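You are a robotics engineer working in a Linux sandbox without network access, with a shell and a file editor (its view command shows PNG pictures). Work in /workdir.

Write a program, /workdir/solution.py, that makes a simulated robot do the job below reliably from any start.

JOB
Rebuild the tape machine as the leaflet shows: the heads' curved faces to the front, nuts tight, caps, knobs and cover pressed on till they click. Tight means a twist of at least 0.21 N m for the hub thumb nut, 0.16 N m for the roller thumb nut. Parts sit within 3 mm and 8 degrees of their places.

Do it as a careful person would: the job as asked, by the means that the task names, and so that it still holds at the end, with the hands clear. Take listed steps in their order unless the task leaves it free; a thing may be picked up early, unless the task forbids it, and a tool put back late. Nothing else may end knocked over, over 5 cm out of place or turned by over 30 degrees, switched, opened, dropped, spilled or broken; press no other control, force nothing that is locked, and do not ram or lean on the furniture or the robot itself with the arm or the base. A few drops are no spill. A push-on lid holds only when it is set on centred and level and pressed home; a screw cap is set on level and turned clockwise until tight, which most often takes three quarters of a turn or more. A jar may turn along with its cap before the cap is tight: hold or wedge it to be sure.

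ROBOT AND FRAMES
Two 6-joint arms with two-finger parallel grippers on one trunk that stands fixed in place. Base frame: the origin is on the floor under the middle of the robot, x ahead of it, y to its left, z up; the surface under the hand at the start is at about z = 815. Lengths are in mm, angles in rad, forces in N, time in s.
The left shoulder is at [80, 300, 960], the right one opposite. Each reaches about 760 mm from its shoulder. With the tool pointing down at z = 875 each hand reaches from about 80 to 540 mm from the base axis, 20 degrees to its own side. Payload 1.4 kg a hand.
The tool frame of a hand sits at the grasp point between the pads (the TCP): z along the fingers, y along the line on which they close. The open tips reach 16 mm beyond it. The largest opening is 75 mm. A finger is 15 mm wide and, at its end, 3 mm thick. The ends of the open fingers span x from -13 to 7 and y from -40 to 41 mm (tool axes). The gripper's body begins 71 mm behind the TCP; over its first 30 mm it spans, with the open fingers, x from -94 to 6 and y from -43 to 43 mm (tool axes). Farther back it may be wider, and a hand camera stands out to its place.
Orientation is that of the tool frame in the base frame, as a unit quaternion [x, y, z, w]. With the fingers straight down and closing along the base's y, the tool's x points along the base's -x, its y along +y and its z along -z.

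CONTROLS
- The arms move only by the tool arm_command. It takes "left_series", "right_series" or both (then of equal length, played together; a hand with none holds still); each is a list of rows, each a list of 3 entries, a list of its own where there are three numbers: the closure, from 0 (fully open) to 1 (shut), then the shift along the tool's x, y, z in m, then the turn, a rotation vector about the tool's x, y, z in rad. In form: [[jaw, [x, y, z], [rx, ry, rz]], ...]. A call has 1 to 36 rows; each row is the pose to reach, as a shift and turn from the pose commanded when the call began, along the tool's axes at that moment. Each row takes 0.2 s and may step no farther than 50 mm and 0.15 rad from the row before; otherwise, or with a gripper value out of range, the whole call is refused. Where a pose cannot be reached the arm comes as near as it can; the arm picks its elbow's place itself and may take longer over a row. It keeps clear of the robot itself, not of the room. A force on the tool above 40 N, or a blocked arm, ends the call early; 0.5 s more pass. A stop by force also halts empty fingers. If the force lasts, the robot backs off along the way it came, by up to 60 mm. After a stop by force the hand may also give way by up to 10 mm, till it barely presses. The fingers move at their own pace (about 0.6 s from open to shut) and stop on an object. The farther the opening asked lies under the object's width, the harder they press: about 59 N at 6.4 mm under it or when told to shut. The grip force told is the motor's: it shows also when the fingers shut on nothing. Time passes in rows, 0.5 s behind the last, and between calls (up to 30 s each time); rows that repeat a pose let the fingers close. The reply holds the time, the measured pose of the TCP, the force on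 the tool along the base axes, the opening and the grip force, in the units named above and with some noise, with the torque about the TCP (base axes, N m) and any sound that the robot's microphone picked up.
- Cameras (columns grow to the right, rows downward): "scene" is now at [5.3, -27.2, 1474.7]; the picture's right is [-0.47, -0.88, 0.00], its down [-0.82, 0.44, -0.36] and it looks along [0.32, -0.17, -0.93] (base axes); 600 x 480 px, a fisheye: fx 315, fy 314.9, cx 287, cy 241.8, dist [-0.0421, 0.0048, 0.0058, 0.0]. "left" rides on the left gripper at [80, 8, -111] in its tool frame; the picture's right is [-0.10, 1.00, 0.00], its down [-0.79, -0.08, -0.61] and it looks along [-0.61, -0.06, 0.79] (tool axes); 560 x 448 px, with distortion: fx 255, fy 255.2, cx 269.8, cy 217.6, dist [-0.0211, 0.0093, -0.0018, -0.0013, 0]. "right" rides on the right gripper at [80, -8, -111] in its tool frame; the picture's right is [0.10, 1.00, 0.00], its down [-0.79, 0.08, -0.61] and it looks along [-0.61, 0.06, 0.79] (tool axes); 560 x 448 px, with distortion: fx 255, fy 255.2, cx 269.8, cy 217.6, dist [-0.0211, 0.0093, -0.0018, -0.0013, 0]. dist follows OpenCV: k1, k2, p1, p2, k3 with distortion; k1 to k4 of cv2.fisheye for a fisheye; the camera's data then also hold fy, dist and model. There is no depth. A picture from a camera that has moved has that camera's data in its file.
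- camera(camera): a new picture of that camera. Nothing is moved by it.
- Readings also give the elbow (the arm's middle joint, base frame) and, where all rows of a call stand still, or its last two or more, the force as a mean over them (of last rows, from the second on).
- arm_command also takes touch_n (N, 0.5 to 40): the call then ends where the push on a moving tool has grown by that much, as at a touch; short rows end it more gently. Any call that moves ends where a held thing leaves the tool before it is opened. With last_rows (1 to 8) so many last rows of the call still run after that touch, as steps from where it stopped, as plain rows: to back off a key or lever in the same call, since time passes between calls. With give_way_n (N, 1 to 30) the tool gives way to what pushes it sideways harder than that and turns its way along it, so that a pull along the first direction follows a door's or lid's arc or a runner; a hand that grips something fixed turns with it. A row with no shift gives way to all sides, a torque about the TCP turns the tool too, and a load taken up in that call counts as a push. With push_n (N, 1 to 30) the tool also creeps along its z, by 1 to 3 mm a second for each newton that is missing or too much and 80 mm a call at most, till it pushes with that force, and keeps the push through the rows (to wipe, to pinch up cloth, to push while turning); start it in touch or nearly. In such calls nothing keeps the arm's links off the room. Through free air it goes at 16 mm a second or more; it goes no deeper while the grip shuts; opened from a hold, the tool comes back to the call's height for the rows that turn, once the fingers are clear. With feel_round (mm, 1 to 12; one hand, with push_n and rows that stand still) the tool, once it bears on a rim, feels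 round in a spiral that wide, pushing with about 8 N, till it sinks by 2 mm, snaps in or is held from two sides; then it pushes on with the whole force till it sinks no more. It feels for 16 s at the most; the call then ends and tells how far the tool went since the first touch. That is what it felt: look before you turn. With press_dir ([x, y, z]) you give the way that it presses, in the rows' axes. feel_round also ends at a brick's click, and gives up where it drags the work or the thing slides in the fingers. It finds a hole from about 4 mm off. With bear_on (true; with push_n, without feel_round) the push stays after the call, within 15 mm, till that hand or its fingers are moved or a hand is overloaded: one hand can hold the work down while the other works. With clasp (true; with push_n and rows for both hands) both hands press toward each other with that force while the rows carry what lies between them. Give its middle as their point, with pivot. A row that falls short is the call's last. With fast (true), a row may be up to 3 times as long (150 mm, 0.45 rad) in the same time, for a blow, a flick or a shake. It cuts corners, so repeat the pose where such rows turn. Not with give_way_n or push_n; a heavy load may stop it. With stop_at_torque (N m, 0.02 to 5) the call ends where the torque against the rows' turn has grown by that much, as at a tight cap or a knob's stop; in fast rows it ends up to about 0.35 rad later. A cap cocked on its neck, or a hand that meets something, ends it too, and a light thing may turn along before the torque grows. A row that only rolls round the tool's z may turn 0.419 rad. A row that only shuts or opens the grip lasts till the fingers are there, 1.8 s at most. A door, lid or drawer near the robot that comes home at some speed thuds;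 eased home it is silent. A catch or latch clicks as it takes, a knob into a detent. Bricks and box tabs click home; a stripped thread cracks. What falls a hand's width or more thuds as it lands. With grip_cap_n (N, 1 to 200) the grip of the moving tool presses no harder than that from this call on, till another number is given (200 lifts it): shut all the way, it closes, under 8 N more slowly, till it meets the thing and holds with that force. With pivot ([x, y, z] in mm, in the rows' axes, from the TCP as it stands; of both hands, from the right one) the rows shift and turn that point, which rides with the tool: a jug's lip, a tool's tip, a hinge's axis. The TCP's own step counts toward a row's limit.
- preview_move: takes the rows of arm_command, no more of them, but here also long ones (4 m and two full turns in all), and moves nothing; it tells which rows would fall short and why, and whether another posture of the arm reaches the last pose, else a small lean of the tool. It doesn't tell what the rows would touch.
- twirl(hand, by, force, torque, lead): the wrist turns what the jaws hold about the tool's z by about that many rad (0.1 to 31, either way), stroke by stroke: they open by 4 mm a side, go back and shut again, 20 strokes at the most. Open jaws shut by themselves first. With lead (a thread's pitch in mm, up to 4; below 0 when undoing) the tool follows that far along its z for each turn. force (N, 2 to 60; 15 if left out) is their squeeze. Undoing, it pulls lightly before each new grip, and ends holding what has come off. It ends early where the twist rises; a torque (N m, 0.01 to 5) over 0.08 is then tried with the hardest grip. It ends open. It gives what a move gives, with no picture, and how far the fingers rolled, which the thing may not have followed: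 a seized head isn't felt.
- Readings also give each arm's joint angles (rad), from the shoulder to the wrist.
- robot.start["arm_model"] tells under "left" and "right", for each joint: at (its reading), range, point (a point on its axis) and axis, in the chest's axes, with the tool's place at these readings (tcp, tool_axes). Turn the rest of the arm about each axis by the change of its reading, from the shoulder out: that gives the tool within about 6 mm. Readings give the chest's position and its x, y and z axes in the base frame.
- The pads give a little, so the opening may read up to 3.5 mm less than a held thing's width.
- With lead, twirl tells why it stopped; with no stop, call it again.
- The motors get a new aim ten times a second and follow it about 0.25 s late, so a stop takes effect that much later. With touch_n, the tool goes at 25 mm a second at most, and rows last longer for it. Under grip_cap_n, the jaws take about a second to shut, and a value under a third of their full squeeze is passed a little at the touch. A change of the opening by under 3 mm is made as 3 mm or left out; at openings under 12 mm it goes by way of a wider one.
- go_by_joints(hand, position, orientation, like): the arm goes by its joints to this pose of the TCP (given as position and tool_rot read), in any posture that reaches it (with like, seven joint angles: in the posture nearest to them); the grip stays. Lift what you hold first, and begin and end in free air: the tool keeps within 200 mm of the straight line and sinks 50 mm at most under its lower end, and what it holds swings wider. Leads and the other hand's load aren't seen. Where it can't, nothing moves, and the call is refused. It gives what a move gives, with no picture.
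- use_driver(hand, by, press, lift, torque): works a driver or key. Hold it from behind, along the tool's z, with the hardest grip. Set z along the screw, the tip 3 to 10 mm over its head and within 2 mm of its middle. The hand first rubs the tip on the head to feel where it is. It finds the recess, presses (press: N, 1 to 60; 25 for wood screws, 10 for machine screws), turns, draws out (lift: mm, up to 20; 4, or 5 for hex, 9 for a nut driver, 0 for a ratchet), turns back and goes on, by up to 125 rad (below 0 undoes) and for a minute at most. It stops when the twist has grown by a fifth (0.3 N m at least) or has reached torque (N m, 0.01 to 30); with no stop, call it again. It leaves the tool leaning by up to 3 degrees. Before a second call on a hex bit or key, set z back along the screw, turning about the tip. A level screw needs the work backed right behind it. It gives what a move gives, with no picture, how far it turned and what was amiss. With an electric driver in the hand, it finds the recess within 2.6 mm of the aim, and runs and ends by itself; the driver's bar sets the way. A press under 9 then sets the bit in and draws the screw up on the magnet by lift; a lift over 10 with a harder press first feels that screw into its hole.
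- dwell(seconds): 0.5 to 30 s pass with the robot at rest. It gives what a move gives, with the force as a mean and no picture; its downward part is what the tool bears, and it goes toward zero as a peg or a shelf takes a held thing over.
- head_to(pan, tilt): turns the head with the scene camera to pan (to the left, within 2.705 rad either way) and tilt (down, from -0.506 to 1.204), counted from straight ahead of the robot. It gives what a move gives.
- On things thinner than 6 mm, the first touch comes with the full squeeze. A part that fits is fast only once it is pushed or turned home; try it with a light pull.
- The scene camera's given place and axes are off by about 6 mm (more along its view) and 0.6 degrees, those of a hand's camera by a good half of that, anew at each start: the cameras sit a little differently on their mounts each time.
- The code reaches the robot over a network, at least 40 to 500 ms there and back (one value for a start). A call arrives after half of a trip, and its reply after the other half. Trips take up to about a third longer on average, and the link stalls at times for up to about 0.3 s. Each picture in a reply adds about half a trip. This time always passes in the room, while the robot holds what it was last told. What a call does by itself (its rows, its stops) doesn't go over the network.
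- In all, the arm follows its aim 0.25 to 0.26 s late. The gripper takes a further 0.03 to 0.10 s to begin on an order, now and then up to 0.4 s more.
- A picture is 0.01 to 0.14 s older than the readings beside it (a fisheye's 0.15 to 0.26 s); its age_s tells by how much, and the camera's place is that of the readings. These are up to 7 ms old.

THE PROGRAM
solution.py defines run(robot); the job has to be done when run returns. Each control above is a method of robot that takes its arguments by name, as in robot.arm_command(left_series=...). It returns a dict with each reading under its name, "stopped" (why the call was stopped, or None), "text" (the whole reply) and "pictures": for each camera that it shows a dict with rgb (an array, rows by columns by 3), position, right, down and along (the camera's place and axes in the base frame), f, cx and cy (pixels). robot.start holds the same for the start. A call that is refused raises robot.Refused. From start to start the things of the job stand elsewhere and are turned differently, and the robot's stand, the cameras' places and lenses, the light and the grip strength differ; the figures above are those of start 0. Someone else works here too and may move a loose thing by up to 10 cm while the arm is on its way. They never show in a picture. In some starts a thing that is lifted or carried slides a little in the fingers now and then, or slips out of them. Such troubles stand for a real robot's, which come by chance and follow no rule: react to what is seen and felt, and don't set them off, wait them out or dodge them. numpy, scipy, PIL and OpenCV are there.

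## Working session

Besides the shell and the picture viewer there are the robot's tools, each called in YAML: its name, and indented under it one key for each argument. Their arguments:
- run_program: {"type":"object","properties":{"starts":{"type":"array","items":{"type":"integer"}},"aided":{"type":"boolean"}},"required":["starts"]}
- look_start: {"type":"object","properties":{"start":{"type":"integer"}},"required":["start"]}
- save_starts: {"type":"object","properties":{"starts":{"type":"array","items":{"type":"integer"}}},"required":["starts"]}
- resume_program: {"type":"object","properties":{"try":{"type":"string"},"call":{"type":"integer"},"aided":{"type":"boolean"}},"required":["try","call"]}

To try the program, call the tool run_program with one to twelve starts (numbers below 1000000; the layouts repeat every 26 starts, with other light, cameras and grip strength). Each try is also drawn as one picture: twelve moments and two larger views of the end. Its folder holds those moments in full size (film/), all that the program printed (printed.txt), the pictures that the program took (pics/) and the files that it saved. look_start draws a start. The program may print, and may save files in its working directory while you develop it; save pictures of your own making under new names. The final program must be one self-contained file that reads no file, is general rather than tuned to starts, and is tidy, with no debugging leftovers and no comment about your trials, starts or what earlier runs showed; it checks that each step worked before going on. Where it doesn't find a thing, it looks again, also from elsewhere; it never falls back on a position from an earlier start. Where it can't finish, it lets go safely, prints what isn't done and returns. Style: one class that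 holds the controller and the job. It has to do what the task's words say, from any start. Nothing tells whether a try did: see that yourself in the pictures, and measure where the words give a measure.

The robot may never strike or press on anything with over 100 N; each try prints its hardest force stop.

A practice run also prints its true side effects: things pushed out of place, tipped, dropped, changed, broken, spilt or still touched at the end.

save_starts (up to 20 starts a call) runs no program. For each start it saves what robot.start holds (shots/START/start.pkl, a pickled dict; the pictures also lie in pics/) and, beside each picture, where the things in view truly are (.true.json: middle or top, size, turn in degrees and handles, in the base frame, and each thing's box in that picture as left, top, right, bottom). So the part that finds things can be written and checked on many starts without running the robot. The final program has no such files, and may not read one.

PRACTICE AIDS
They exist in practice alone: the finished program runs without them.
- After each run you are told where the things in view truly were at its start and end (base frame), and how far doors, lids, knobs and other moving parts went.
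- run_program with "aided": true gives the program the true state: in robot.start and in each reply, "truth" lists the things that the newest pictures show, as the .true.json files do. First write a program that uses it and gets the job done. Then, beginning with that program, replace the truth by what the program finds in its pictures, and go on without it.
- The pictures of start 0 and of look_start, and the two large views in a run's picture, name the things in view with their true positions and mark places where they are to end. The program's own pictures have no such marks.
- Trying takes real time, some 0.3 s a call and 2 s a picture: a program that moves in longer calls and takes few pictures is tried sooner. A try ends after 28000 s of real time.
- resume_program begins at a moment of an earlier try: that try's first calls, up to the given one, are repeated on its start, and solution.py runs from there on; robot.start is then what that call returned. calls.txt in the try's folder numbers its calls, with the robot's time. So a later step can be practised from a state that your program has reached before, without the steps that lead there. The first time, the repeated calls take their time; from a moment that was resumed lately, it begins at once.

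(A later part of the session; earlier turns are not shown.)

```bash
cd /workdir/dev; cat src/10_head.py src/50_class.py
```

```text
"""Rebuild the tape machine as its leaflet shows.

Everything is worked out in the deck's frame: origin in the middle of the top panel, x to the back, y to the left,
z up, lengths in mm.  The cameras find their own poses from the deck's edges; those poses calibrate the arms, and the
same pictures tell where a part stands or how it sits in the fingers.
"""
from contextlib import suppress

import cv2
import numpy as np
from scipy.ndimage import gaussian_filter, gaussian_filter1d
from scipy.spatial import cKDTree
from scipy.spatial.transform import Rotation


class Record:
    """A bundle of named values."""

    def __init__(self, **values):
        vars(self).update(values)


HANDS = ("left", "right")
UP = np.array([0.0, 0.0, 1.0])

# The machine.
PANEL_HEIGHT = 815.0
TABLE = -75.0
DECK_HALF = np.array([125.0, 200.0])
DECK_CORNERS = np.array([(x, y, 0.0) for x in (-125, 0, 125) for y in (-200, 0, 200)])
SPINDLES, GUIDES, SHAFTS = ((55, 115), (55, -115)), ((-45, 155), (-45, -155)), ((-98, 125), (-98, 70))
CAPSTAN, PINCH_POST = (-28, -88), (-66, -94)
POSTS = [  # places, radius, height
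    (SPINDLES, 4, 52), (GUIDES, 4, 30), (SHAFTS, 3, 15), ([CAPSTAN], 4, 26), ([PINCH_POST], 4, 32),
    ([(-40, y) for y in (-40, -28, -6, 6, 28, 40)], 2.5, 13)]


def new_kind(**values):
    kind = Record(attitude=np.eye(4), waist=values["height"], **values)
    kind.upright = kind
    return kind


def round_kind(name, paints, fit, bore, *outline, grip=None, floor=0.0, torque=0.0, pitch=0.0):
    """A turned part.  Its outline runs from foot to top, as (radius, height, 1 where a crease shows)."""
    radius, height = np.max(outline, 0)[:2]
    top = (bore, height - 3, 0) if outline[-1][0] == bore else (0, height, 0)
    return new_kind(name=name, paints=paints, fit=fit, bore=bore, profile=np.array([(bore, 3, 0), (bore, 0, 1), *outline, top], float),
                    box=None, radius=float(radius), height=float(height), grip=grip or 2.0 * radius, floor=floor, torque=torque, pitch=pitch)


def box_kind(name, paints, fit, deep, wide, height):
    return new_kind(name=name, paints=paints, fit=fit, box=(deep, wide), radius=np.hypot(deep, wide), height=height, floor=0.0)


# Its parts, with the paints of top and side.  A head has its curved face toward its own -x.
KINDS = {kind.name: kind for kind in (
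    box_kind("erase head", ("red", "red"), "loose", 11.5, 12, 23),
    box_kind("record head", ("blue", "blue"), "loose", 11.5, 12, 23),
    box_kind("playback head", ("green", "green"), "loose", 11.5, 12, 23),
    box_kind("head cover", ("cream", "cream"), "click", 20.5, 53.5, 34),
    round_kind("pinch roller", ("black", "black"), "loose", 4.2,
               (16, 0, 0), (18, 2, 0), (18, 18, 0), (16, 20, 0), (9.3, 20, 1), (4.2, 20, 1)),
    round_kind("capstan sleeve", ("brass", "brass"), "loose", 4.05,
               (7.6, 0, 1), (8, 0.4, 0), (8, 23.6, 0), (7.6, 24, 0), (4.05, 24, 1)),
    round_kind("roller thumb nut", ("brass", "brass"), "screw", 4.05,
               (8, 0, 1), (8, 4.5, 0), (12.6, 4.5, 0), (13, 4.9, 0), (13, 14.8, 0), (11.8, 16, 0), (4.05, 16, 1),
               floor=3.5, torque=0.16, pitch=1.4),
    round_kind("guide roller", ("white", "white"), "loose", 4.1,
               (14, 0, 1), (14, 4, 1), (12.35, 5.5, 0), (12.35, 14.5, 0), (14, 16, 0), (14, 20, 1), (4.1, 20, 1)),
    round_kind("roller cap", ("yellow", "yellow"), "click", 4.1, (9.7, 0, 1), (10, 0.3, 0), (10, 12.5, 0), (8.8, 14, 0)),
    round_kind("reel table", ("black", "steel"), "loose", 4.1,
               (27, 0, 1), (28, 1, 0), (28, 12.3, 0), (25.8, 12.3, 1), (25.8, 14, 0)),
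    round_kind("hub adaptor", ("orange", "orange"), "loose", 4.05,
               (24, 0, 1), (24, 3.5, 1), (19, 3.5, 1), (19, 22.6, 1), (16, 26, 1), (4.05, 26, 1), grip=38.0, floor=4.0),
    round_kind("hub thumb nut", ("black", "black"), "screw", 4.1,
               (9, 0, 1), (9, 4.6, 0), (15.5, 4.6, 0), (16, 5.1, 0), (16, 14.5, 0), (14.5, 16, 0), (4.1, 16, 1),
               floor=3.5, torque=0.21, pitch=1.2),
    round_kind("level knob", ("steel", "black"), "click", 3.1, (11.5, 0, 1), (12, 0.5, 0), (12, 17.5, 0), (10.55, 20, 1)))}
SAME_BOTH_WAYS = ("pinch roller", "capstan sleeve", "guide roller")
HEAD_HOLES, HEAD_SEAM, COVER_WALL = ((3, 6), (3, -6)), 10.0, 3.0
PAINTS = {  # brightness, redness and greenness against the table's, and the spread of each
    "black": (-0.9, 0.48, -0.04, 0.35, 0.12, 0.04), "black shade": (-1.25, 0.15, -0.03, 0.45, 0.2, 0.04),
    "blue": (0, -0.25, -0.07, 0.2, 0.15, 0.04), "blue shade": (-0.9, -0.5, -0.05, 0.3, 0.2, 0.04),
    "brass": (-0.16, 1.3, 0.12, 0.3, 0.4, 0.1), "brass shade": (-0.75, 0.8, 0.14, 0.3, 0.45, 0.1),
    "cream": (0.6, 0.57, -0.02, 0.15, 0.08, 0.03), "cream shade": (0.03, 0.57, -0.01, 0.3, 0.12, 0.03),
    "green": (-0.1, 0.33, 0.36, 0.2, 0.12, 0.12), "green shade": (-0.9, 0, 0.3, 0.3, 0.2, 0.12),
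    "orange": (0.04, 1.55, 0.04, 0.2, 0.35, 0.06), "orange shade": (-0.5, 1.9, 0.03, 0.3, 0.4, 0.08),
    "red": (-0.13, 1.3, -0.41, 0.2, 0.3, 0.12), "red shade": (-0.85, 1.05, -0.48, 0.3, 0.35, 0.15),
    "steel": (0.2, 0.49, -0.04, 0.28, 0.12, 0.03), "steel shade": (-0.45, 0.15, -0.03, 0.35, 0.2, 0.03),
    "white": (0.58, 0.43, -0.05, 0.15, 0.08, 0.03), "white shade": (0.2, 0.43, -0.05, 0.3, 0.1, 0.03),
    "yellow": (0.25, 1.2, 0.23, 0.15, 0.35, 0.08), "yellow shade": (-0.15, 1.25, 0.26, 0.25, 0.4, 0.1)}
HEAD_HUES = {"erase head": (0, 0.15, -1), "record head": (0, -0.6, 0), "playback head": (0, 0, 1)}
BARE_TABLE, ANY_PAINT = (-0.05, 0, 0, 0.2, 0.05, 0.02), (-0.2, 0.5, 0, 0.7, 0.6, 0.15)
SHADOWS = [(-0.5, 0.03, 0, 0.25, 0.06, 0.02), (-1.2, 0.23, 0, 0.25, 0.06, 0.03)]
CASE_PAINTS = [(-0.5, 0.7, -0.1, 0.45, 0.28, 0.03), (-0.8, 0.42, -0.03, 0.35, 0.14, 0.03), (0.3, 0.6, -0.03, 0.13, 0.07, 0.02)]
LEAFLET_STEPS = [  # what goes where, and at which height its foot comes to rest
    ("erase head", [(-43, 34)], 4), ("record head", [(-43, 0)], 4), ("playback head", [(-43, -34)], 4),
    ("pinch roller", [PINCH_POST], 0), ("capstan sleeve", [CAPSTAN], 0), ("roller thumb nut", [PINCH_POST], 20),
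    ("head cover", [(-40, 0)], 0), ("guide roller", GUIDES, 0), ("roller cap", GUIDES, 21), ("reel table", SPINDLES, 0),
    ("hub adaptor", SPINDLES, 14), ("hub thumb nut", SPINDLES, 40), ("level knob", SHAFTS, 2)]
COUNTS = {name: len(places) for name, places, _ in LEAFLET_STEPS}
SEATS = {name: [(*place, height) for place in places] for name, places, height in LEAFLET_STEPS}
COVER = KINDS["head cover"]

# The arms.
FULL_OPENING = 75.0
BODY = [[0, 0, 0, 155, 426, 0, 800, 855], [66, 300, 0, 0, 0, 49, 855, 1010], [66, -300, 0, 0, 0, 49, 855, 1010]]
BODY_GUARDS = np.array([(84, 0, -123, 23), (-50, 0, -140, 39)] + [   # balls on the hand that the robot keeps off its body
    (x, side * y, z, radius) for side in (1, -1) for x, y, z, radius in ((-3, 37, 0, 23), (-5, 49, -54, 26), (-83, 49, -61, 25))])
CAMERA_MOUNTS = {"left": (80.2, 8.2, -110.2, -0.4958, -0.5474, 1.6025),
                 "right": (80.2, -8.2, -110.2, -0.5332, -0.4838, 1.4165)}
ARM_ERRORS = np.r_[[12.0] * 3, [0.03] * 3,               # shoulder's place and turn
                   [0.03] * 6,                           # joint zeros
                   [0.006] * 4,                          # sag under the arm's weight
                   [2.5] * 3, [0.005] * 3,               # camera on its mount
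                   [0.7] * 3]                            # link lengths
HEADINGS = np.arange(-24, 24) * np.pi / 24
PITCHES = np.arange(-6, 11) / 10
STYLES = sorted((  # ways to grip: leaning sideways, off the middle, high up, with little room round the part, coming in aslant
    Record(lean=lean, shift=shift, shallow=shallow, spare=spare, slant=slant,
           cost=12 * abs(lean) + 3.5 * abs(shift) ** 1.5 + 3 * shallow + (spare < 10) + 0.5 * slant)
    for lean in (0, 0.1, -0.1, 0.2, -0.2, 0.3, -0.3, 0.42, -0.42) for shift in (0, 0.5, -0.5, 1, -1) for shallow in (False, True)
    for spare, slant in ((14, 0), (7, 0), (7, 0.8))), key=lambda style: style.cost)
STRAIGHTEST_ELBOW = 0.25
JOINT_STIFFNESS = np.array([80.0, 80.0, 80.0, 10.0, 10.0, 10.0])   # N m per rad
DITHER = np.array([0.005, 0.009, -0.011, 0.008, 0.006, 0.006])
CLIMB_STEPS = np.array([(7 * np.cos(slope) * np.cos(way), 7 * np.cos(slope) * np.sin(way), 7 * np.sin(slope), *turn)
                        for turn in [(0, 0, 0), *np.eye(3) * 0.04, *np.eye(3) * -0.04]
                        for slope, count in ((np.pi / 2, 1), (0.9, 8), (0.05, 8)) for way in np.arange(count) * np.pi / 4])
SEARCH_SPOTS = np.stack(np.meshgrid(*[np.linspace(-8, 8, 65)] * 2, indexing="ij"), -1)
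NEIGHBOURS = np.array([(x, y, 0.0) for x in (0, -1, 1) for y in (0, -1, 1)])
SIZE_DOUBT = 0.008
LEAST_GAP = 1.5
SPOOL_RADIUS = 89.0
SUNK_IN = 2.4
PECK_DEPTH = 14.0
ARC_STEP = 0.05
RELAY_COST = 6.0
HANDY_COST = 8.0
RAKE_PITCHES = (-0.62, -1.05, -1.45)   # of the fingers against the lying cover; it is picked up with the first
RAKE_WIDTH = 2 * COVER.box[0]
RAKE_GAP, RAKE_LEAD = 4.0, 5.0         # under the rake, and between it and the part as it is let down
PAD = np.array([-2.0, 0.0, 7.0])       # the point of the tool that a held part turns about
LEAST_PITCH, MOST_PITCH = -0.65, 0.88  # of a hand that grips something on the ground
QUARTER = np.pi / 2
JOINT_PLAY = np.array([0.0012, 0.0008, 0.0008, 0.0015, 0.0015, 0.002])


class TapeMachineJob:
    """The controller of both arms and the job they do."""

    def __init__(self, robot):
        self.robot = robot
        self.arms = {hand: self.describe_arm(hand) for hand in HANDS}
        self.parts, self.lost = [], set()
        self.fixtures = machine_solids() + [block(0, 0, 2000, 2000, TABLE - 100, TABLE)]
        self.table = self.fixtures[-1]
        self.deck = self.working = self.spots = self.sharpness = None
        self.clicked = False
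        self.note_readings(robot.start)
        for arm in self.arms.values():
            arm.aim = arm.told = arm.reading

    # ------------------------------------------------------------------------------------------------------ readings

    def describe_arm(self, hand):
        start = self.robot.start
        model = start["arm_model"][hand]
        used = [0, 1, 3, 4, 5, 6]
        points = np.array(model["point"])[used] + start["chest position"]
        axes = unit(np.array(model["axis"])[used])
        tool = pose(np.add(model["tcp"], start["chest position"]),
                    Rotation.from_matrix(np.transpose(model["tool_axes"])).as_matrix())
        wrist = points[4] + axes[4] * ((points[5] - points[4]) @ axes[4])
        arm = Record(hand=hand, side=1 if hand == "left" else -1, foot=np.r_[points[0, :2], points[1, 2]],
                     shoulder=np.linalg.norm((points[1] - points[0])[:2]),
                     links=np.linalg.norm(np.diff([*points[1:4], wrist], axis=0), axis=1),
                     hand_offset=(tool[:3, 3] - wrist) @ tool[:3, :3], mount=from_twist(CAMERA_MOUNTS[hand]),
                     base=pose((0, 0, -PANEL_HEIGHT)), errors=0 * ARM_ERRORS, spread=np.diag(ARM_ERRORS ** 2),
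                     sightings=[], finger_sightings=[], offset=np.eye(4), jaw=FULL_OPENING, load=None, width=0.0,
                     rows=[], bias=np.eye(4), fell_short=False, viewpoints=None, last_view=None)
        senses = np.sign([axes[0, 2], 1, 1, 1, axes[4] @ np.cross(axes[3], points[3] - wrist), -axes[5] @ tool[:3, 2]])
        ends = np.array(model["range"])[used].T - np.array(model["at"])[used]
        arm.limits = np.sort(arm_angles(arm, tool) + senses * ends, axis=0)
        arm.limits[0, 2] = STRAIGHTEST_ELBOW
        return arm

    def note_readings(self, reply):
        for hand, arm in self.arms.items():
            arm.reading = pose(reply[hand + "_position"], Rotation.from_quat(reply[hand + "_tool_rot"]).as_matrix())
            arm.angles = arm_angles(arm, arm.reading)
            arm.opening = reply[hand + "_gripper_width"]
            arm.force, arm.moment = np.array(reply[hand + "_contact_force"]), np.array(reply[hand + "_moment"])
        self.clicked |= any(sound in reply["text"].partition("heard")[2] for sound in ("snap", "click"))
        return reply

    @staticmethod
    def tool(arm):
        return arm.offset @ true_tool(arm, arm.angles)

    @staticmethod
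    def aimed(arm):
        """Where the tool would truly be if the arm stood just as it was last told."""
        return true_tool(arm, arm_angles(arm, arm.aim))

    @staticmethod
    def relaxed(arm):
        """The pose to ask for to take all strain off the arm."""
        return true_tool(arm, arm.angles)

    def distance_to(self, arm, goal):
        return np.linalg.norm((goal - self.tool(arm))[:3, 3])

    def held_pose(self, arm):
        return self.tool(arm) @ arm.load.in_hand

    @staticmethod
    def load_points(arm):
        return arm.load and carried(arm.load.in_hand, part_hull(arm.load.kind))

    # -------------------------------------------------------------------------------------------------------- motion

    def send(self, arm, aims, wait=True, may_stop=False, **options):
        """Play poses of the base frame, one a row.  Without wait they are kept back, to go out with the next ones.

        Returns whether the robot stopped short of their end.
        """
        arm.rows += [(float(1 - arm.jaw / FULL_OPENING), aim) for aim in aims]
        arm.aim = aims[-1]
        while wait and arm.rows:
            twists = to_twist(inverse(arm.told) @ np.array([aim for _, aim in arm.rows[:36]]))
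            count = np.argmax(np.r_[np.linalg.norm(twists[:, 3:], axis=1), np.inf] > 2.95)
            rows, arm.rows = arm.rows[:count], arm.rows[count:]
            series = [[jaw, (twist[:3] / 1000).tolist(), twist[3:].tolist()] for (jaw, _), twist in zip(rows, twists)]
            try:
                reply = self.note_readings(self.robot.arm_command(**{arm.hand + "_series": series}, **options))
            except self.robot.Refused as refusal:
                arm.rows, arm.aim = [], arm.told
                raise Trouble(f"a move was refused: {refusal}")
            arm.told = rows[-1][1]
            arm.fell_short |= "out of reach" in reply["text"]
            if "out of reach" in reply["text"]: say('  SHORT',reply["text"].partition("the arm can:")[2].split('\n')[0]) #DBG
            if reply["stopped"]:
                arm.rows, arm.aim, arm.told = [], arm.reading, arm.reading
                if may_stop:
                    return True
                raise Trouble(reply["stopped"])
        return False

    def follow(self, arm, path, pace=45.0, ending=(), **options):
        """Run through joint angles, given close together, at up to pace mm a row, easing in and out.

        The ending holds joint angles for rows that follow as they are.
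        """
        aims = np.concatenate([[arm.aim], arm_frames(arm, within_reach(arm, path))[0]])
        steps = to_twist(inverse(aims[:-1]) @ aims[1:])
        costs = np.maximum(np.linalg.norm(steps[:, :3], axis=1) / pace,
                           np.linalg.norm(steps[:, 3:], axis=1) / np.minimum(0.4 if options.get("fast") else 0.14, pace / 200))
        covered = np.r_[0, np.cumsum(costs + 1e-9)]
        speeds = np.r_[0.5, np.ones(max(0, int(np.ceil(covered[-1] - 1.35)))), 0.6, 0.25]
        marks = np.interp(np.cumsum(speeds) / speeds.sum() * covered[-1], covered, np.arange(len(covered)))
        index = np.minimum(marks.astype(int), len(steps) - 1)
        rows = aims[index] @ from_twist(steps[index] * (marks - index)[:, None])
        return self.send(arm, np.concatenate([rows, arm_frames(arm, within_reach(arm, np.reshape(ending, (-1, 6))))[0]]), **options)

    def move_straight(self, arm, goal, pace=25.0, shake=False, **options):
        """With shake, a dying shake at the end frees the joints from their friction."""
        path = angles_for(arm, between(self.aimed(arm), goal, np.linspace(0.1, 1, 10)))
        ending = path[-1] + np.outer([1.5, 1.5, -1.1, -1.1, 0.8, 0.8, -0.5, -0.5, 0.25, 0], DITHER) if shake else ()
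        return self.follow(arm, path, pace, ending, **options)

    def note_bias(self, arm):
        """Note by how much the arm's aim lies off its tool, while that stands in free air."""
        arm.bias = self.aimed(arm) @ inverse(self.tool(arm))

    def shift(self, arm, goal, pace=12.0, **options):
        """Move by as much as the tool truly is from a goal."""
        self.note_bias(arm)
        return self.move_straight(arm, arm.bias @ goal, pace, **options)

    def settle(self, arm, goal, tolerance):
        """Bring the tool to a pose in free air, exactly above all in x and y."""
        for attempt in range(4):
            miss = (goal - self.tool(arm))[:3, 3]
            say('    settle',miss) #DBG
            if np.hypot(*miss[:2]) < tolerance and abs(miss[2]) < 4 or attempt == 3:
                return
            self.shift(arm, between(self.tool(arm), goal, 0.8 if attempt else 1.0), shake=True)

    def set_jaw(self, arm, opening, **options):
        arm.jaw = float(np.clip(opening, 0, FULL_OPENING))
        return self.send(arm, np.array([arm.aim] * 2), **options)

    @staticmethod
    def parking_angles(arm):
        return arm_angles(arm, pose(arm.foot + about(2, 1.45 * arm.side) @ (250, 0, 35), tool_axes(1.45 * arm.side, 0)))

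    # ------------------------------------------------------------------------------------------ pictures, calibration

    def take_picture(self, camera):
        picture = self.robot.camera(camera=camera)["pictures"][camera]
        axes = Rotation.from_matrix(np.transpose([picture["right"], picture["down"], picture["along"]])).as_matrix()
        image = np.asarray(picture["rgb"], np.float32)
        return Record(image=image, told=pose(picture["position"], axes), hidden=np.zeros(image.shape[:2], np.uint8),
                      focal=np.array([picture["f"], picture.get("fy", picture["f"])]),
                      centre=np.array([picture["cx"], picture["cy"]]), fisheye=picture.get("model") == "fisheye",
                      distortion=np.array(picture.get("dist", np.zeros(5)), float), located=False, doubt=np.full(3, 10.0), arm=None)

    @staticmethod
    def camera_pose(arm, angles, errors):
        return true_tool(arm, angles, errors) @ true_mount(arm, errors[..., 16:22])

    def camera_slopes(self, arm, angles):
        """The camera's poses at these readings, and how each moves with each of the arm's errors."""
        nudges = np.vstack([0 * ARM_ERRORS, np.diag(ARM_ERRORS * 1e-3)])
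        poses = self.camera_pose(arm, angles[:, None], arm.errors + nudges)
        slopes = to_twist(inverse(poses[:, :1]) @ poses[:, 1:]) / (ARM_ERRORS * 1e-3)[:, None]
        return poses[:, 0], np.swapaxes(slopes, 1, 2)

    @staticmethod
    def play_spread(slopes):
        by_play = slopes[..., 6:12] * JOINT_PLAY
        return by_play @ np.swapaxes(by_play, -1, -2) + np.diag([0.2] * 3 + [0.0007] * 3) ** 2

    def calibrate(self, arm):
        """Fit the arm's errors to all the camera poses that the deck has shown."""
        angles, seen, spreads = (np.reshape([sighting[i] for sighting in arm.sightings], (-1, *shape))
                                 for i, shape in enumerate([(6,), (4, 4), (6, 6)]))
        for _ in range(3):
            poses, slopes = self.camera_slopes(arm, angles)
            misses = to_twist(inverse(poses) @ seen)
            weights = np.linalg.inv(spreads + self.play_spread(slopes))
            weights /= 1 + (np.einsum("ni,nij,nj->n", misses, weights, misses) * (len(angles) > 6) / 40)[:, None, None]
            information = np.diag(ARM_ERRORS ** -2.0) + np.einsum("nia,nij,njb->ab", slopes, weights, slopes)
            pull = np.einsum("nia,nij,nj->a", slopes, weights, misses) - arm.errors / ARM_ERRORS ** 2
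            if arm.finger_sightings:
                mounts, spreads_of_mounts = zip(*arm.finger_sightings)
                weight = np.linalg.inv(np.mean(spreads_of_mounts, 0) + np.diag([0.3] * 3 + [0.002] * 3) ** 2)
                information[16:22, 16:22] += weight
                pull[16:22] += weight @ (np.median(mounts, 0) - arm.errors[16:22])
            arm.spread = np.linalg.inv(information)
            arm.errors = arm.errors + arm.spread @ pull

    def locate(self, view, spread):
        """Correct a view's pose by the deck's edges.  Returns the fit, or None where too little of the deck shows."""
        def deck_for(twist):
            return view.pose @ inverse(from_twist(twist)) @ inverse(view.pose)

        edges, fit = deck_edges(view.pose[:3, 3]), None
        edges = edges[unblocked(edges[:, :3], view.pose[:3, 3], self.solids(fixed=False), 2)]
        if np.sqrt(np.trace(spread[3:, 3:])) + np.sqrt(np.trace(spread[:3, :3])) / 400 < 0.03:
            fit = fit_edges(view, lambda eye: edges, deck_for, spread * 4)
        if fit is None or fit.seen > 60 and fit.share < 0.6:
            wider = spread + np.diag([2.5] * 3 + [0.006] * 3) ** 2
            fit = fit_edges(view, lambda eye: edges, deck_for, wider * 4, search_edges(view, edges, deck_for, wider))
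        fit = fit if fit.hits >= 50 and fit.share >= 0.6 else None
        if fit:
            view.pose = view.pose @ from_twist(fit.values)
        ahead = view.pose[:3, :3] @ np.c_[np.eye(3), np.cross(np.eye(3), 140 * UP).T]
        view.doubt = np.sqrt(np.diag(ahead @ (fit.spread if fit else spread * 4) @ ahead.T))
        view.located = bool(fit) and (view.fisheye or view.doubt.max() < 0.8)
        return fit

    def sight_fingers(self, arm, view):
        """Learn from the fingers' outlines how the camera sits on its hand."""
        view.pose = np.eye(4)
        edges = finger_edges(arm.opening)
        fit = fit_edges(view, lambda eye: edges, lambda errors: inverse(true_mount(arm, errors)),
                        np.diag(ARM_ERRORS[16:22] * 1.3) ** 2, arm.errors[16:22], reaches=(14, 10, 6, 4, 2, 2))
        if fit.share > 0.7:
            arm.finger_sightings.append((fit.values, fit.spread))
            self.calibrate(arm)

    def look(self, arm):
        """A picture from a hand, with the camera's and the tool's true poses."""
        view = self.take_picture(arm.hand)
        angles = arm_angles(arm, view.told @ inverse(arm.mount))
        if arm.load is None and arm.opening > 30 and len(arm.finger_sightings) < 5:
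            self.sight_fingers(arm, view)
        (camera,), (slopes,) = self.camera_slopes(arm, angles[None])
        view.arm, view.pose, view.tool = arm, arm.offset @ camera, arm.offset @ true_tool(arm, angles)
        view.hidden = outlines(view, [carried(view.tool, body) for body in gripper_bodies(arm.opening)], 3)
        if arm.load:
            hull = carried(view.tool @ arm.load.in_hand, part_hull(arm.load.kind))
            view.hidden |= outlines(view, [np.vstack([hull, hull - 6 * UP])], 6)
        expected = view.pose
        fit = self.locate(view, slopes @ arm.spread @ slopes.T + self.play_spread(slopes))
        if fit:
            view.tool = view.pose @ inverse(expected) @ view.tool
            arm.sightings.append((angles, view.pose, np.linalg.inv(fit.information + np.diag([1e-3] * 3 + [10] * 3))))
            self.calibrate(arm)
        view.angles, view.fit, arm.offset, arm.last_view = angles, fit, view.tool @ inverse(true_tool(arm, angles)), view
        return view

    def look_with_head(self, pan, tilt):
        self.note_readings(self.robot.head_to(pan=float(pan), tilt=float(tilt)))
        self.note_readings(self.robot.dwell(seconds=0.5))
        view = self.take_picture("scene")
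        view.pose = view.told if self.deck is None else inverse(self.deck) @ view.told
        return view

    def find_deck(self):
        """Look about for the machine and make its frame the frame of all work."""
        pattern = np.full((76, 116, 3), (55, 100, 140), np.float32)
        for colour, x, y, deep, wide in (((130, 80, 55), 0, 0, 125, 200), ((170, 168, 155), 0, 0, 125, 188),
                                         ((170, 125, 25), -40, 0, 17, 50), ((235, 230, 190), 60, 0, 15, 55)):
            pattern[round(38 + (x - deep) / 4):round(38 + (x + deep) / 4),
                    round(58 + (y - wide) / 4):round(58 + (y + wide) / 4)] = colour
        for pan, tilt in ((0, 0.95), (0.5, 0.95), (-0.5, 0.95), (0, 0.6)):
            view = self.look_with_head(pan, tilt)
            grid, matches = plan_grid((0, -800), (1000, 800), 4, PANEL_HEIGHT), []
            for turn in np.arange(-0.6, 0.61, 0.04):
                points = grid @ about(2, turn).T
                match = cv2.matchTemplate(sample(view.image, project(view, points)), pattern, cv2.TM_CCOEFF_NORMED)
                row, column = np.unravel_index(np.argmax(match), match.shape)
                matches.append((match.max(), pose(points[row + 38, column + 58], about(2, turn))))
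            view.pose = inverse(max(matches, key=lambda match: match[0])[1]) @ view.told
            if self.locate(view, np.diag([8] * 3 + [0.015] * 3) ** 2):
                deck = view.told @ inverse(view.pose)
                self.deck = pose((*deck[:2, 3], PANEL_HEIGHT), about(2, heading_of(deck)))
                for arm in self.arms.values():
                    arm.base = inverse(self.deck)
                base = inverse(self.deck)
                self.fixtures.append(block(*base[:2, 3], 163, 420, 778 - PANEL_HEIGHT, 855 - PANEL_HEIGHT, heading_of(base)))
                return view
        raise Trouble("the tape machine was not found")
```

```bash
cd /workdir/dev; cat src/55_see.py src/80_job.py
```

```text
    # ------------------------------------------------------------------------------------------- what is on the table

    def sought(self, part):
        """Whether a part is told by its colours: all are on the table, and on the panel those of a kind that has been lost."""
        return part.in_hand is None and part.seat is None and (part.pose[2, 3] < TABLE + 30 or part.kind.upright in self.lost)

    def blockers(self, view):
        """All that may hide a loose part in a picture."""
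        solids = [solid for solid in self.fixtures if solid[7] > TABLE] + [
            solid for part in self.parts if part.in_hand is None and not self.sought(part) for solid in part_solids(part.kind, part.pose)]
        for arm in self.arms.values():
            joints = carried(arm.base, arm_frames(arm, arm.angles)[1])
            hand = carried(self.tool(arm), np.array([(-20, 0, -25), (-45, 0, -90), (60, 0, -115)], float))
            for x, y, z in np.vstack([*np.linspace(joints[:-1], joints[1:], 4), hand]):
                if np.linalg.norm((x, y, z) - view.pose[:3, 3]) > 220 or arm is not view.arm:
                    solids.append(block(x, y, 60, 60, z - 55, z + 55))
        return solids

    def observe(self, view):
        """Bring the list of things on the table up to date with a picture.  Returns those that it shows."""
        if not read_colours(view, self.table, self.blockers(view)):
            return []
        eye, reach, shown = view.pose[:3, 3], view.focal[0] * (4.0 if view.fisheye else 2.2), []
        ranges = np.linalg.norm(self.spots - eye, axis=1)
        clear = (sample(view.depth, project(view, self.spots + 10 * UP)) > ranges - 10) & (ranges < reach)
        self.sharpness = np.maximum(self.sharpness, clear * view.focal[0] / ranges)
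        loose, lost = [part for part in self.parts if self.sought(part)], [kind for kind in KINDS.values() if kind in self.lost and self.wanted(kind)]
        fallen, spots = [shape for kind in lost for shape in FALLEN[kind]], self.spots[ranges < reach]
        found = find_parts(view, spots[spots[:, 2] < 0], [*KINDS.values(), *fallen])
        for matches in found + (find_parts(view, spots[spots[:, 2] == 0], lost + fallen) if lost else []):
            best = max(matches, key=lambda match: match.score)
            gaps = [apart(part, best) for part in loose]
            part = loose[np.argmin(gaps)] if min(gaps, default=1) < 1 else new_part(best.kind, best.pose)
            shares = np.array([self.fit_standing(view, part, match.pose, (3, 3, 1, 0.15), match.kind).share
                               if match.score > 0.3 * best.score else 0 for match in matches])
            merits = np.array([match.score / best.score for match in matches]).clip(0) + 1.5 * shares
            known = part in self.parts and part.kind is matches[np.argmax(merits)].kind
            if shares[np.argmax(merits)] < (0.3 if known else 0.5) or part in shown or not self.on_table(best.pose[:3, 3], 20):
                continue
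            shown.append(part)
            if part not in self.parts:
                self.parts.append(part)
            distance = np.linalg.norm(best.pose[:3, 3] - eye)
            sharpness = best.shown / best.whole * view.focal[0] / distance
            for match, worth in zip(matches, merits):
                part.votes[match.kind] = part.votes.get(match.kind, 0) + sharpness ** 3 * worth
            match = max(matches, key=lambda match: part.votes[match.kind] * (1 if self.wanted(match.kind) else 0.75))
            sharpness *= (best.shown / best.whole) ** 2 * (1 if view.located or distance < 260 else 0.3)
            if sharpness > 0.6 * part.sharpness or match.kind is not part.kind:
                part.kind, part.pose, part.sharpness = match.kind, match.pose, max(sharpness, part.sharpness)
        for part in loose:
            distance = np.linalg.norm(part.pose[:3, 3] - eye)
            if part not in shown and view.focal[0] / distance > min(0.7, part.sharpness):
                spots = project(view, carried(part.pose, FACES[part.kind][:, :3]))
                visible = sample(view.open.astype(np.float32), spots) > 0.9
                if visible.mean() > 0.5 and sample(view.explained, spots)[visible].mean() > 0.8:
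                    self.forget(part, lost=False)
        return shown

    def wanted(self, kind):
        """How many parts of a kind have still to be fitted."""
        return COUNTS[kind.name] - sum(part.kind is kind.upright and part.seated for part in self.parts)

    def forget(self, part, *frames, lost=True):
        """Give up a part's place; all round it, and round other poses, wants looking at again.  What is lost may have fallen."""
        if lost:
            self.lost.add(part.kind.upright)
        self.parts = [other for other in self.parts if other is not part]
        for frame in frames or [part.pose]:
            self.sharpness[np.linalg.norm((self.spots - frame[:3, 3])[:, :2], axis=1) < 150] = 0

    def survey_with_head(self):
        for arm in self.arms.values():
            self.park(arm)
        views = [self.look_with_head(np.arctan2(*self.deck[1::-1, 3]) / 2 + pan, 0.95) for pan in (-0.45, 0.45, 0)]
        for view in views:
            self.locate(view, np.diag([8] * 3 + [0.015] * 3) ** 2)
        if self.spots is None:
            readable = [view for view in views if read_colours(view, self.table, self.blockers(view))]
            self.table, solids = find_furnishings(readable, self.fixtures[-1])
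            self.fixtures += solids
            spots = plan_grid((-400, -800), (500, 800), 4, TABLE).reshape(-1, 3)
            spots = spots[self.on_table(spots, 6) & (self.reaches(spots).min(0) < 800)]
            spots[(np.abs(spots[:, :2]) < DECK_HALF).all(1), 2] = 0
            self.spots = spots[distances(spots + np.outer(np.where(spots[:, 2] < 0, 10, 6), UP), self.fixtures, 8) > 4]
            self.sharpness = 1.0 * (self.spots[:, 2] == 0)
        for view in views:
            self.observe(view)

    def on_table(self, points, margin):
        x, y, yaw, deep, wide = self.table[:5]
        return (np.abs((points - (x, y, 0)) @ about(2, yaw))[..., :2] < (deep - margin, wide - margin)).all(-1)

    def viewpoints(self, arm):
        """Joint angles at which a hand stands in free air with its camera looking down."""
        if arm.viewpoints is None:
            swing, bend, rise, pitch, yaw, roll = np.random.default_rng(0).uniform(
                (-1.1, 0, 0.1, -0.5, -0.5, -1.95), (1.1, 1, 0.9, 1.1, 0.5, 1.95), (9000, 6)).T
            elbow = 0.45 + 1.7 * bend ** 2
            angles = vectors(swing, np.pi / 2 - rise - elbow / 2, elbow, rise - elbow / 2 - np.pi / 2 - pitch, yaw, roll)
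            tools = true_tool(arm, angles)
            angles = angles[(joint_room(arm, angles) > 0.08) & (arm.side * carried(self.deck, tools[:, :3, 3])[:, 1] > -120)
                            & (tools[:, 2, 3] > 65) & (tools[:, 2, 3] < 330) & ((tools @ arm.mount)[:, 2, 2] < -0.35)]
            arm.viewpoints = angles[self.clearance(arm, angles, FULL_OPENING, self.fixtures, most=40) > 22][:2500]
        return arm.viewpoints

    def look_for(self, points, wanted=0.0, arms=None):
        """Take the picture that adds most to the sharpness, in pixels per mm, with which points have been seen."""
        options = []
        for arm in arms or self.arms.values():
            angles, view, load = self.viewpoints(arm), arm.last_view, self.load_points(arm)
            opening = arm.opening if arm.load else FULL_OPENING
            cameras = self.camera_pose(arm, angles, arm.errors)
            eyes, lens = cameras[:, None, :3, 3], Record(**{**vars(view), "pose": np.eye(4)})
            lens.hidden = outlines(lens, [carried(inverse(arm.mount), body) for body in gripper_bodies(opening) + [load] * bool(arm.load)], 15)
            lens.hidden[:20] = lens.hidden[:, :20] = lens.hidden[:, -20:] = 1
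            seen = in_sight(lens, carried(inverse(cameras), points)) & unblocked(points, eyes, self.walls(), 4)
            sharpness = np.minimum(view.focal[0] / np.linalg.norm(points - eyes, axis=-1), 1.2) * unit(eyes - points)[..., 2] ** 0.3
            gains = (seen * np.maximum(sharpness - wanted, 0)).sum(1)
            gains *= 1 + 0.3 * in_sight(lens, carried(inverse(cameras), DECK_CORNERS)).mean(1) + 0.1 * (arm is self.working)
            best = np.argsort(-gains)[:300]
            best = best[np.argmax(self.clearance(arm, angles[best], opening, self.solids(), load, 20) > 15)]
            options.append((gains[best], arm, best))
        _, arm, index = max(options, key=lambda option: option[0])
        angles, arm.viewpoints = arm.viewpoints[index], np.delete(arm.viewpoints, index, 0)
        self.use(arm)
        arm.jaw = 0 if arm.load else FULL_OPENING
        self.travel(arm, true_tool(arm, angles))
        return self.look(arm)

    def survey_with_hands(self):
        """Look once at what has been seen worst."""
        urgent = np.flatnonzero(self.sharpness < 0.2)
        chosen = np.r_[urgent[::1 + len(urgent) // 250], np.arange(0, len(self.spots), 1 + len(self.spots) // 150)]
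        self.observe(self.look_for(self.spots[chosen] + 12 * UP, self.sharpness[chosen]))

    def look_at(self, part, arm=None):
        return self.look_for(carried(part.pose, part_hull(part.kind)[::5] * (1, 1, 0.5) + part.kind.height / 2 * UP), arms=arm and [arm])

    def loose_parts(self, *kinds):
        """The parts of some kinds that are still to be fitted: first those that are or were in hand, then the best seen."""
        return sorted((part for part in self.parts if part.kind.upright in kinds and not part.seated),
                      key=lambda part: (part.in_hand is None, not part.handled, -part.sharpness))

    def take_stock(self, *kinds):
        """Look about till enough parts of these kinds are known.  Things of which there are too many are looked at first."""
        inspected = []
        for attempt in range(40):
            missing = [kind.name for kind in kinds if len(self.loose_parts(kind)) < self.wanted(kind)]
            if not missing:
                return
            say('  search',missing,attempt,(self.sharpness<0.2).sum()) #DBG
            doubtful = [part for part in self.loose_parts(*KINDS.values()) if part not in inspected and part.seat is None
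                        and len(self.loose_parts(part.kind.upright)) > self.wanted(part.kind)]
            if attempt % 13 == (0 if len(kinds) == 1 else 12):
                if attempt:
                    self.sharpness *= 0.3
                    self.lost.update(KINDS[name] for name in missing)
                self.survey_with_head()
            elif doubtful:
                inspected.append(min(doubtful, key=lambda part: part.sharpness))
                self.observe(self.look_at(inspected[-1]))
            else:
                self.survey_with_hands()
        if not all(self.loose_parts(kind) for kind in kinds):
            raise Trouble(f"no {missing[0]} was found")

    # -------------------------------------------------------------------------------------------------------- the job

    def get_ready(self):
        """Find the machine and the parts, and let each arm learn its errors from pictures of the deck."""
        for arm in self.arms.values():
            self.follow(arm, np.linspace(arm.angles, self.parking_angles(arm), 25)[1:])
        self.find_deck()
        self.survey_with_head()
        for arm in self.arms.values():
            self.use(arm)
            foot = carried(arm.base, arm.foot[None])[0] * (1, 1, 0)
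            distance, bearing = np.linalg.norm(foot), np.arctan2(-foot[1], -foot[0])
            for out, height, turn, pitch in ((480, 150, 0, 0.3), (440, 120, -0.7, 0.1), (400, 120, 0.7, -0.1)):
                place = foot * (1 - min(out, distance + (out - 480) * 0.75) / distance) + height * UP
                tools = pose(place, tool_axes(bearing + turn * arm.side, pitch + np.arange(10) * 0.06))
                self.travel(arm, tools[np.argmax(joint_room(arm, angles_for(arm, tools)) > 0.03)])
                self.observe(self.look(arm))
            if len(arm.sightings) < 2:
                raise Trouble(f"the {arm.hand} hand's camera does not see the deck")

    def choose(self, kind, seats):
        """The part and the seat to go on with.  Where no such part is known, look for one."""
        if not self.loose_parts(kind):
            self.take_stock(kind)

        def cost(part, seat):
            if part.seat is not None:
                return -np.inf if part.seat is seat else np.inf
            side = seat[1, 3] - np.mean([other[1, 3] for other in seats])
            return (-side * part.pose[1, 3] / 100 + 100 * part.moves - 300 * min(part.sharpness, 0.3)
                    + 150 * (self.working.side * carried(self.deck, part.pose[None, :3, 3])[0, 1] < 0))

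        return min(((part, seat) for part in self.loose_parts(kind) for seat in seats), key=lambda pair: cost(*pair))

    def advance(self, part, seat):
        """Take a part one move nearer to being fitted."""
        kind, off = part.kind, (part.pose - seat)[:3, 3]
        on_post = part.seat is seat and np.hypot(*off[:2]) < 1.5 and off[2] < (2.8 if kind is COVER else entry_height(seat) - 1)
        if on_post and kind.fit == "screw":
            part.seated = self.tighten(part)
            return
        if on_post and kind.fit == "click" and part.failures < 3:
            part.failures += 1
            part.seated = self.press_home(part)
            return
        if part.in_hand is not None:
            self.stow(next(arm for arm in self.arms.values() if arm.load is part))
            return
        if kind.upright in self.lost and self.sought(part) and part.looks < 2:
            part.looks += 1
            self.observe(self.look_at(part))
            return
        plan = self.plan_move(part, seat)
        say('==',kind.name,kind.attitude[2,:3].round().astype(int) if kind is not kind.upright else '',self.robot.t,len(self.robot.log),part.pose[:2,3].round(),plan.direct,plan.pick and (plan.pick.arm.hand,round(plan.pick.cost,1),round(plan.cost,1),'pitch',pitch_of(plan.pick.hold).round(1),'blind'*bool(plan.pick.blind))) #DBG
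        if plan.pick is None:
            part.moves += 1
            self.observe(self.look_at(part))
            if part.seat is None:
                part.handy, part.failures = False, 0
                self.clear_awkward_parts()
            raise Trouble(f"no hand could take hold of the {kind.name}")
        if not self.approach(part, plan.pick):
            say('  changed',part.kind.name,part.pose[:2,3].round()) #DBG
            return
        self.pick_up(part, plan.pick)
        arm = plan.pick.arm
        if not plan.direct:
            self.put_down(arm, plan.frame)
        elif kind is not kind.upright:
            part.kind, part.in_hand, part.votes, part.looks = kind.upright, part.in_hand @ kind.attitude, {}, 0
            self.stow(arm)
        elif arm.opening < arm.width - 4 and not part.moves:
            self.stow(arm)
        else:
            self.set_on_post(arm, seat)
            part.failures = 0
            part.seated = self.sits_home(arm, part) and (kind.fit == "loose" or kind.fit == "click" and self.clicked)

    def free_hand(self, arm, keep, **options):
        """Stand a part that is still held in a safe place, unless it is of the kind to keep, and let go of anything else."""
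        part = arm.load
        self.send(arm, arm.aim[None], may_stop=True)
        if part and arm.opening < 5:
            arm.load = None
            self.forget(part, part.pose, self.tool(arm))
        elif part and part.kind is not keep:
            for seat in pose(SEATS[part.kind.name]):
                above = (self.held_pose(arm) - seat)[:3, 3]
                if np.hypot(*above[:2]) < 15 and above[2] < entry_height(seat) + 5:
                    self.move_straight(arm, raised(self.relaxed(arm), entry_height(seat) + 20 - above[2]), 12)
            self.stow(arm, **options)
        elif not part and arm.jaw == 0 and arm.opening > 5:
            self.set_jaw(arm, arm.opening + 9, wait=False)
            self.move_straight(arm, raised(self.aimed(arm), 25), 15)

    def recover(self, trouble, keep=None, **options):
        """Get ready to go on after a mishap."""
        if trouble:
            print(f"Trying again: {trouble}.")
        for arm in self.arms.values():
            for _ in range(3):
                with suppress(Trouble):
                    self.free_hand(arm, keep, **options)
                    break

    def fit_all(self, kind, seats):
        """Fit the parts of one kind, trying again after each mishap."""
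        for _ in range(20 * len(seats)):
            part, seat = self.choose(kind, seats)
            try:
                self.advance(part, seat)
            except Trouble as trouble:
                say('  TROUBLE',self.robot.t,trouble) #DBG
                self.recover(trouble)
            if part.seated:
                seats = [other for other in seats if other is not seat]
            if not seats:
                return
        raise Trouble(f"a {kind.name} could not be fitted")

    def do_step(self, name, places, height):
        """One step of the leaflet.  Before the cover is given up as a rake, all that is left is looked over once more."""
        if KINDS[name] is COVER:
            self.survey_with_head()
            self.clear_awkward_parts()
        self.fit_all(KINDS[name], [pose((*place, height)) for place in places])

    def run(self):
        steps = list(LEAFLET_STEPS)
        try:
            self.get_ready()
            self.clear_awkward_parts()
            while steps:
                self.do_step(*steps[0])
                steps.pop(0)
            print("The tape machine is rebuilt.")
        except Trouble as trouble:
            print(f"Stopped: {trouble}.  Not done: {', '.join(name for name, _, _ in steps)}.")
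        for arm in self.arms.values():
            with suppress(Trouble):
                self.park(arm)


def run(robot):
    TapeMachineJob(robot).run()
```

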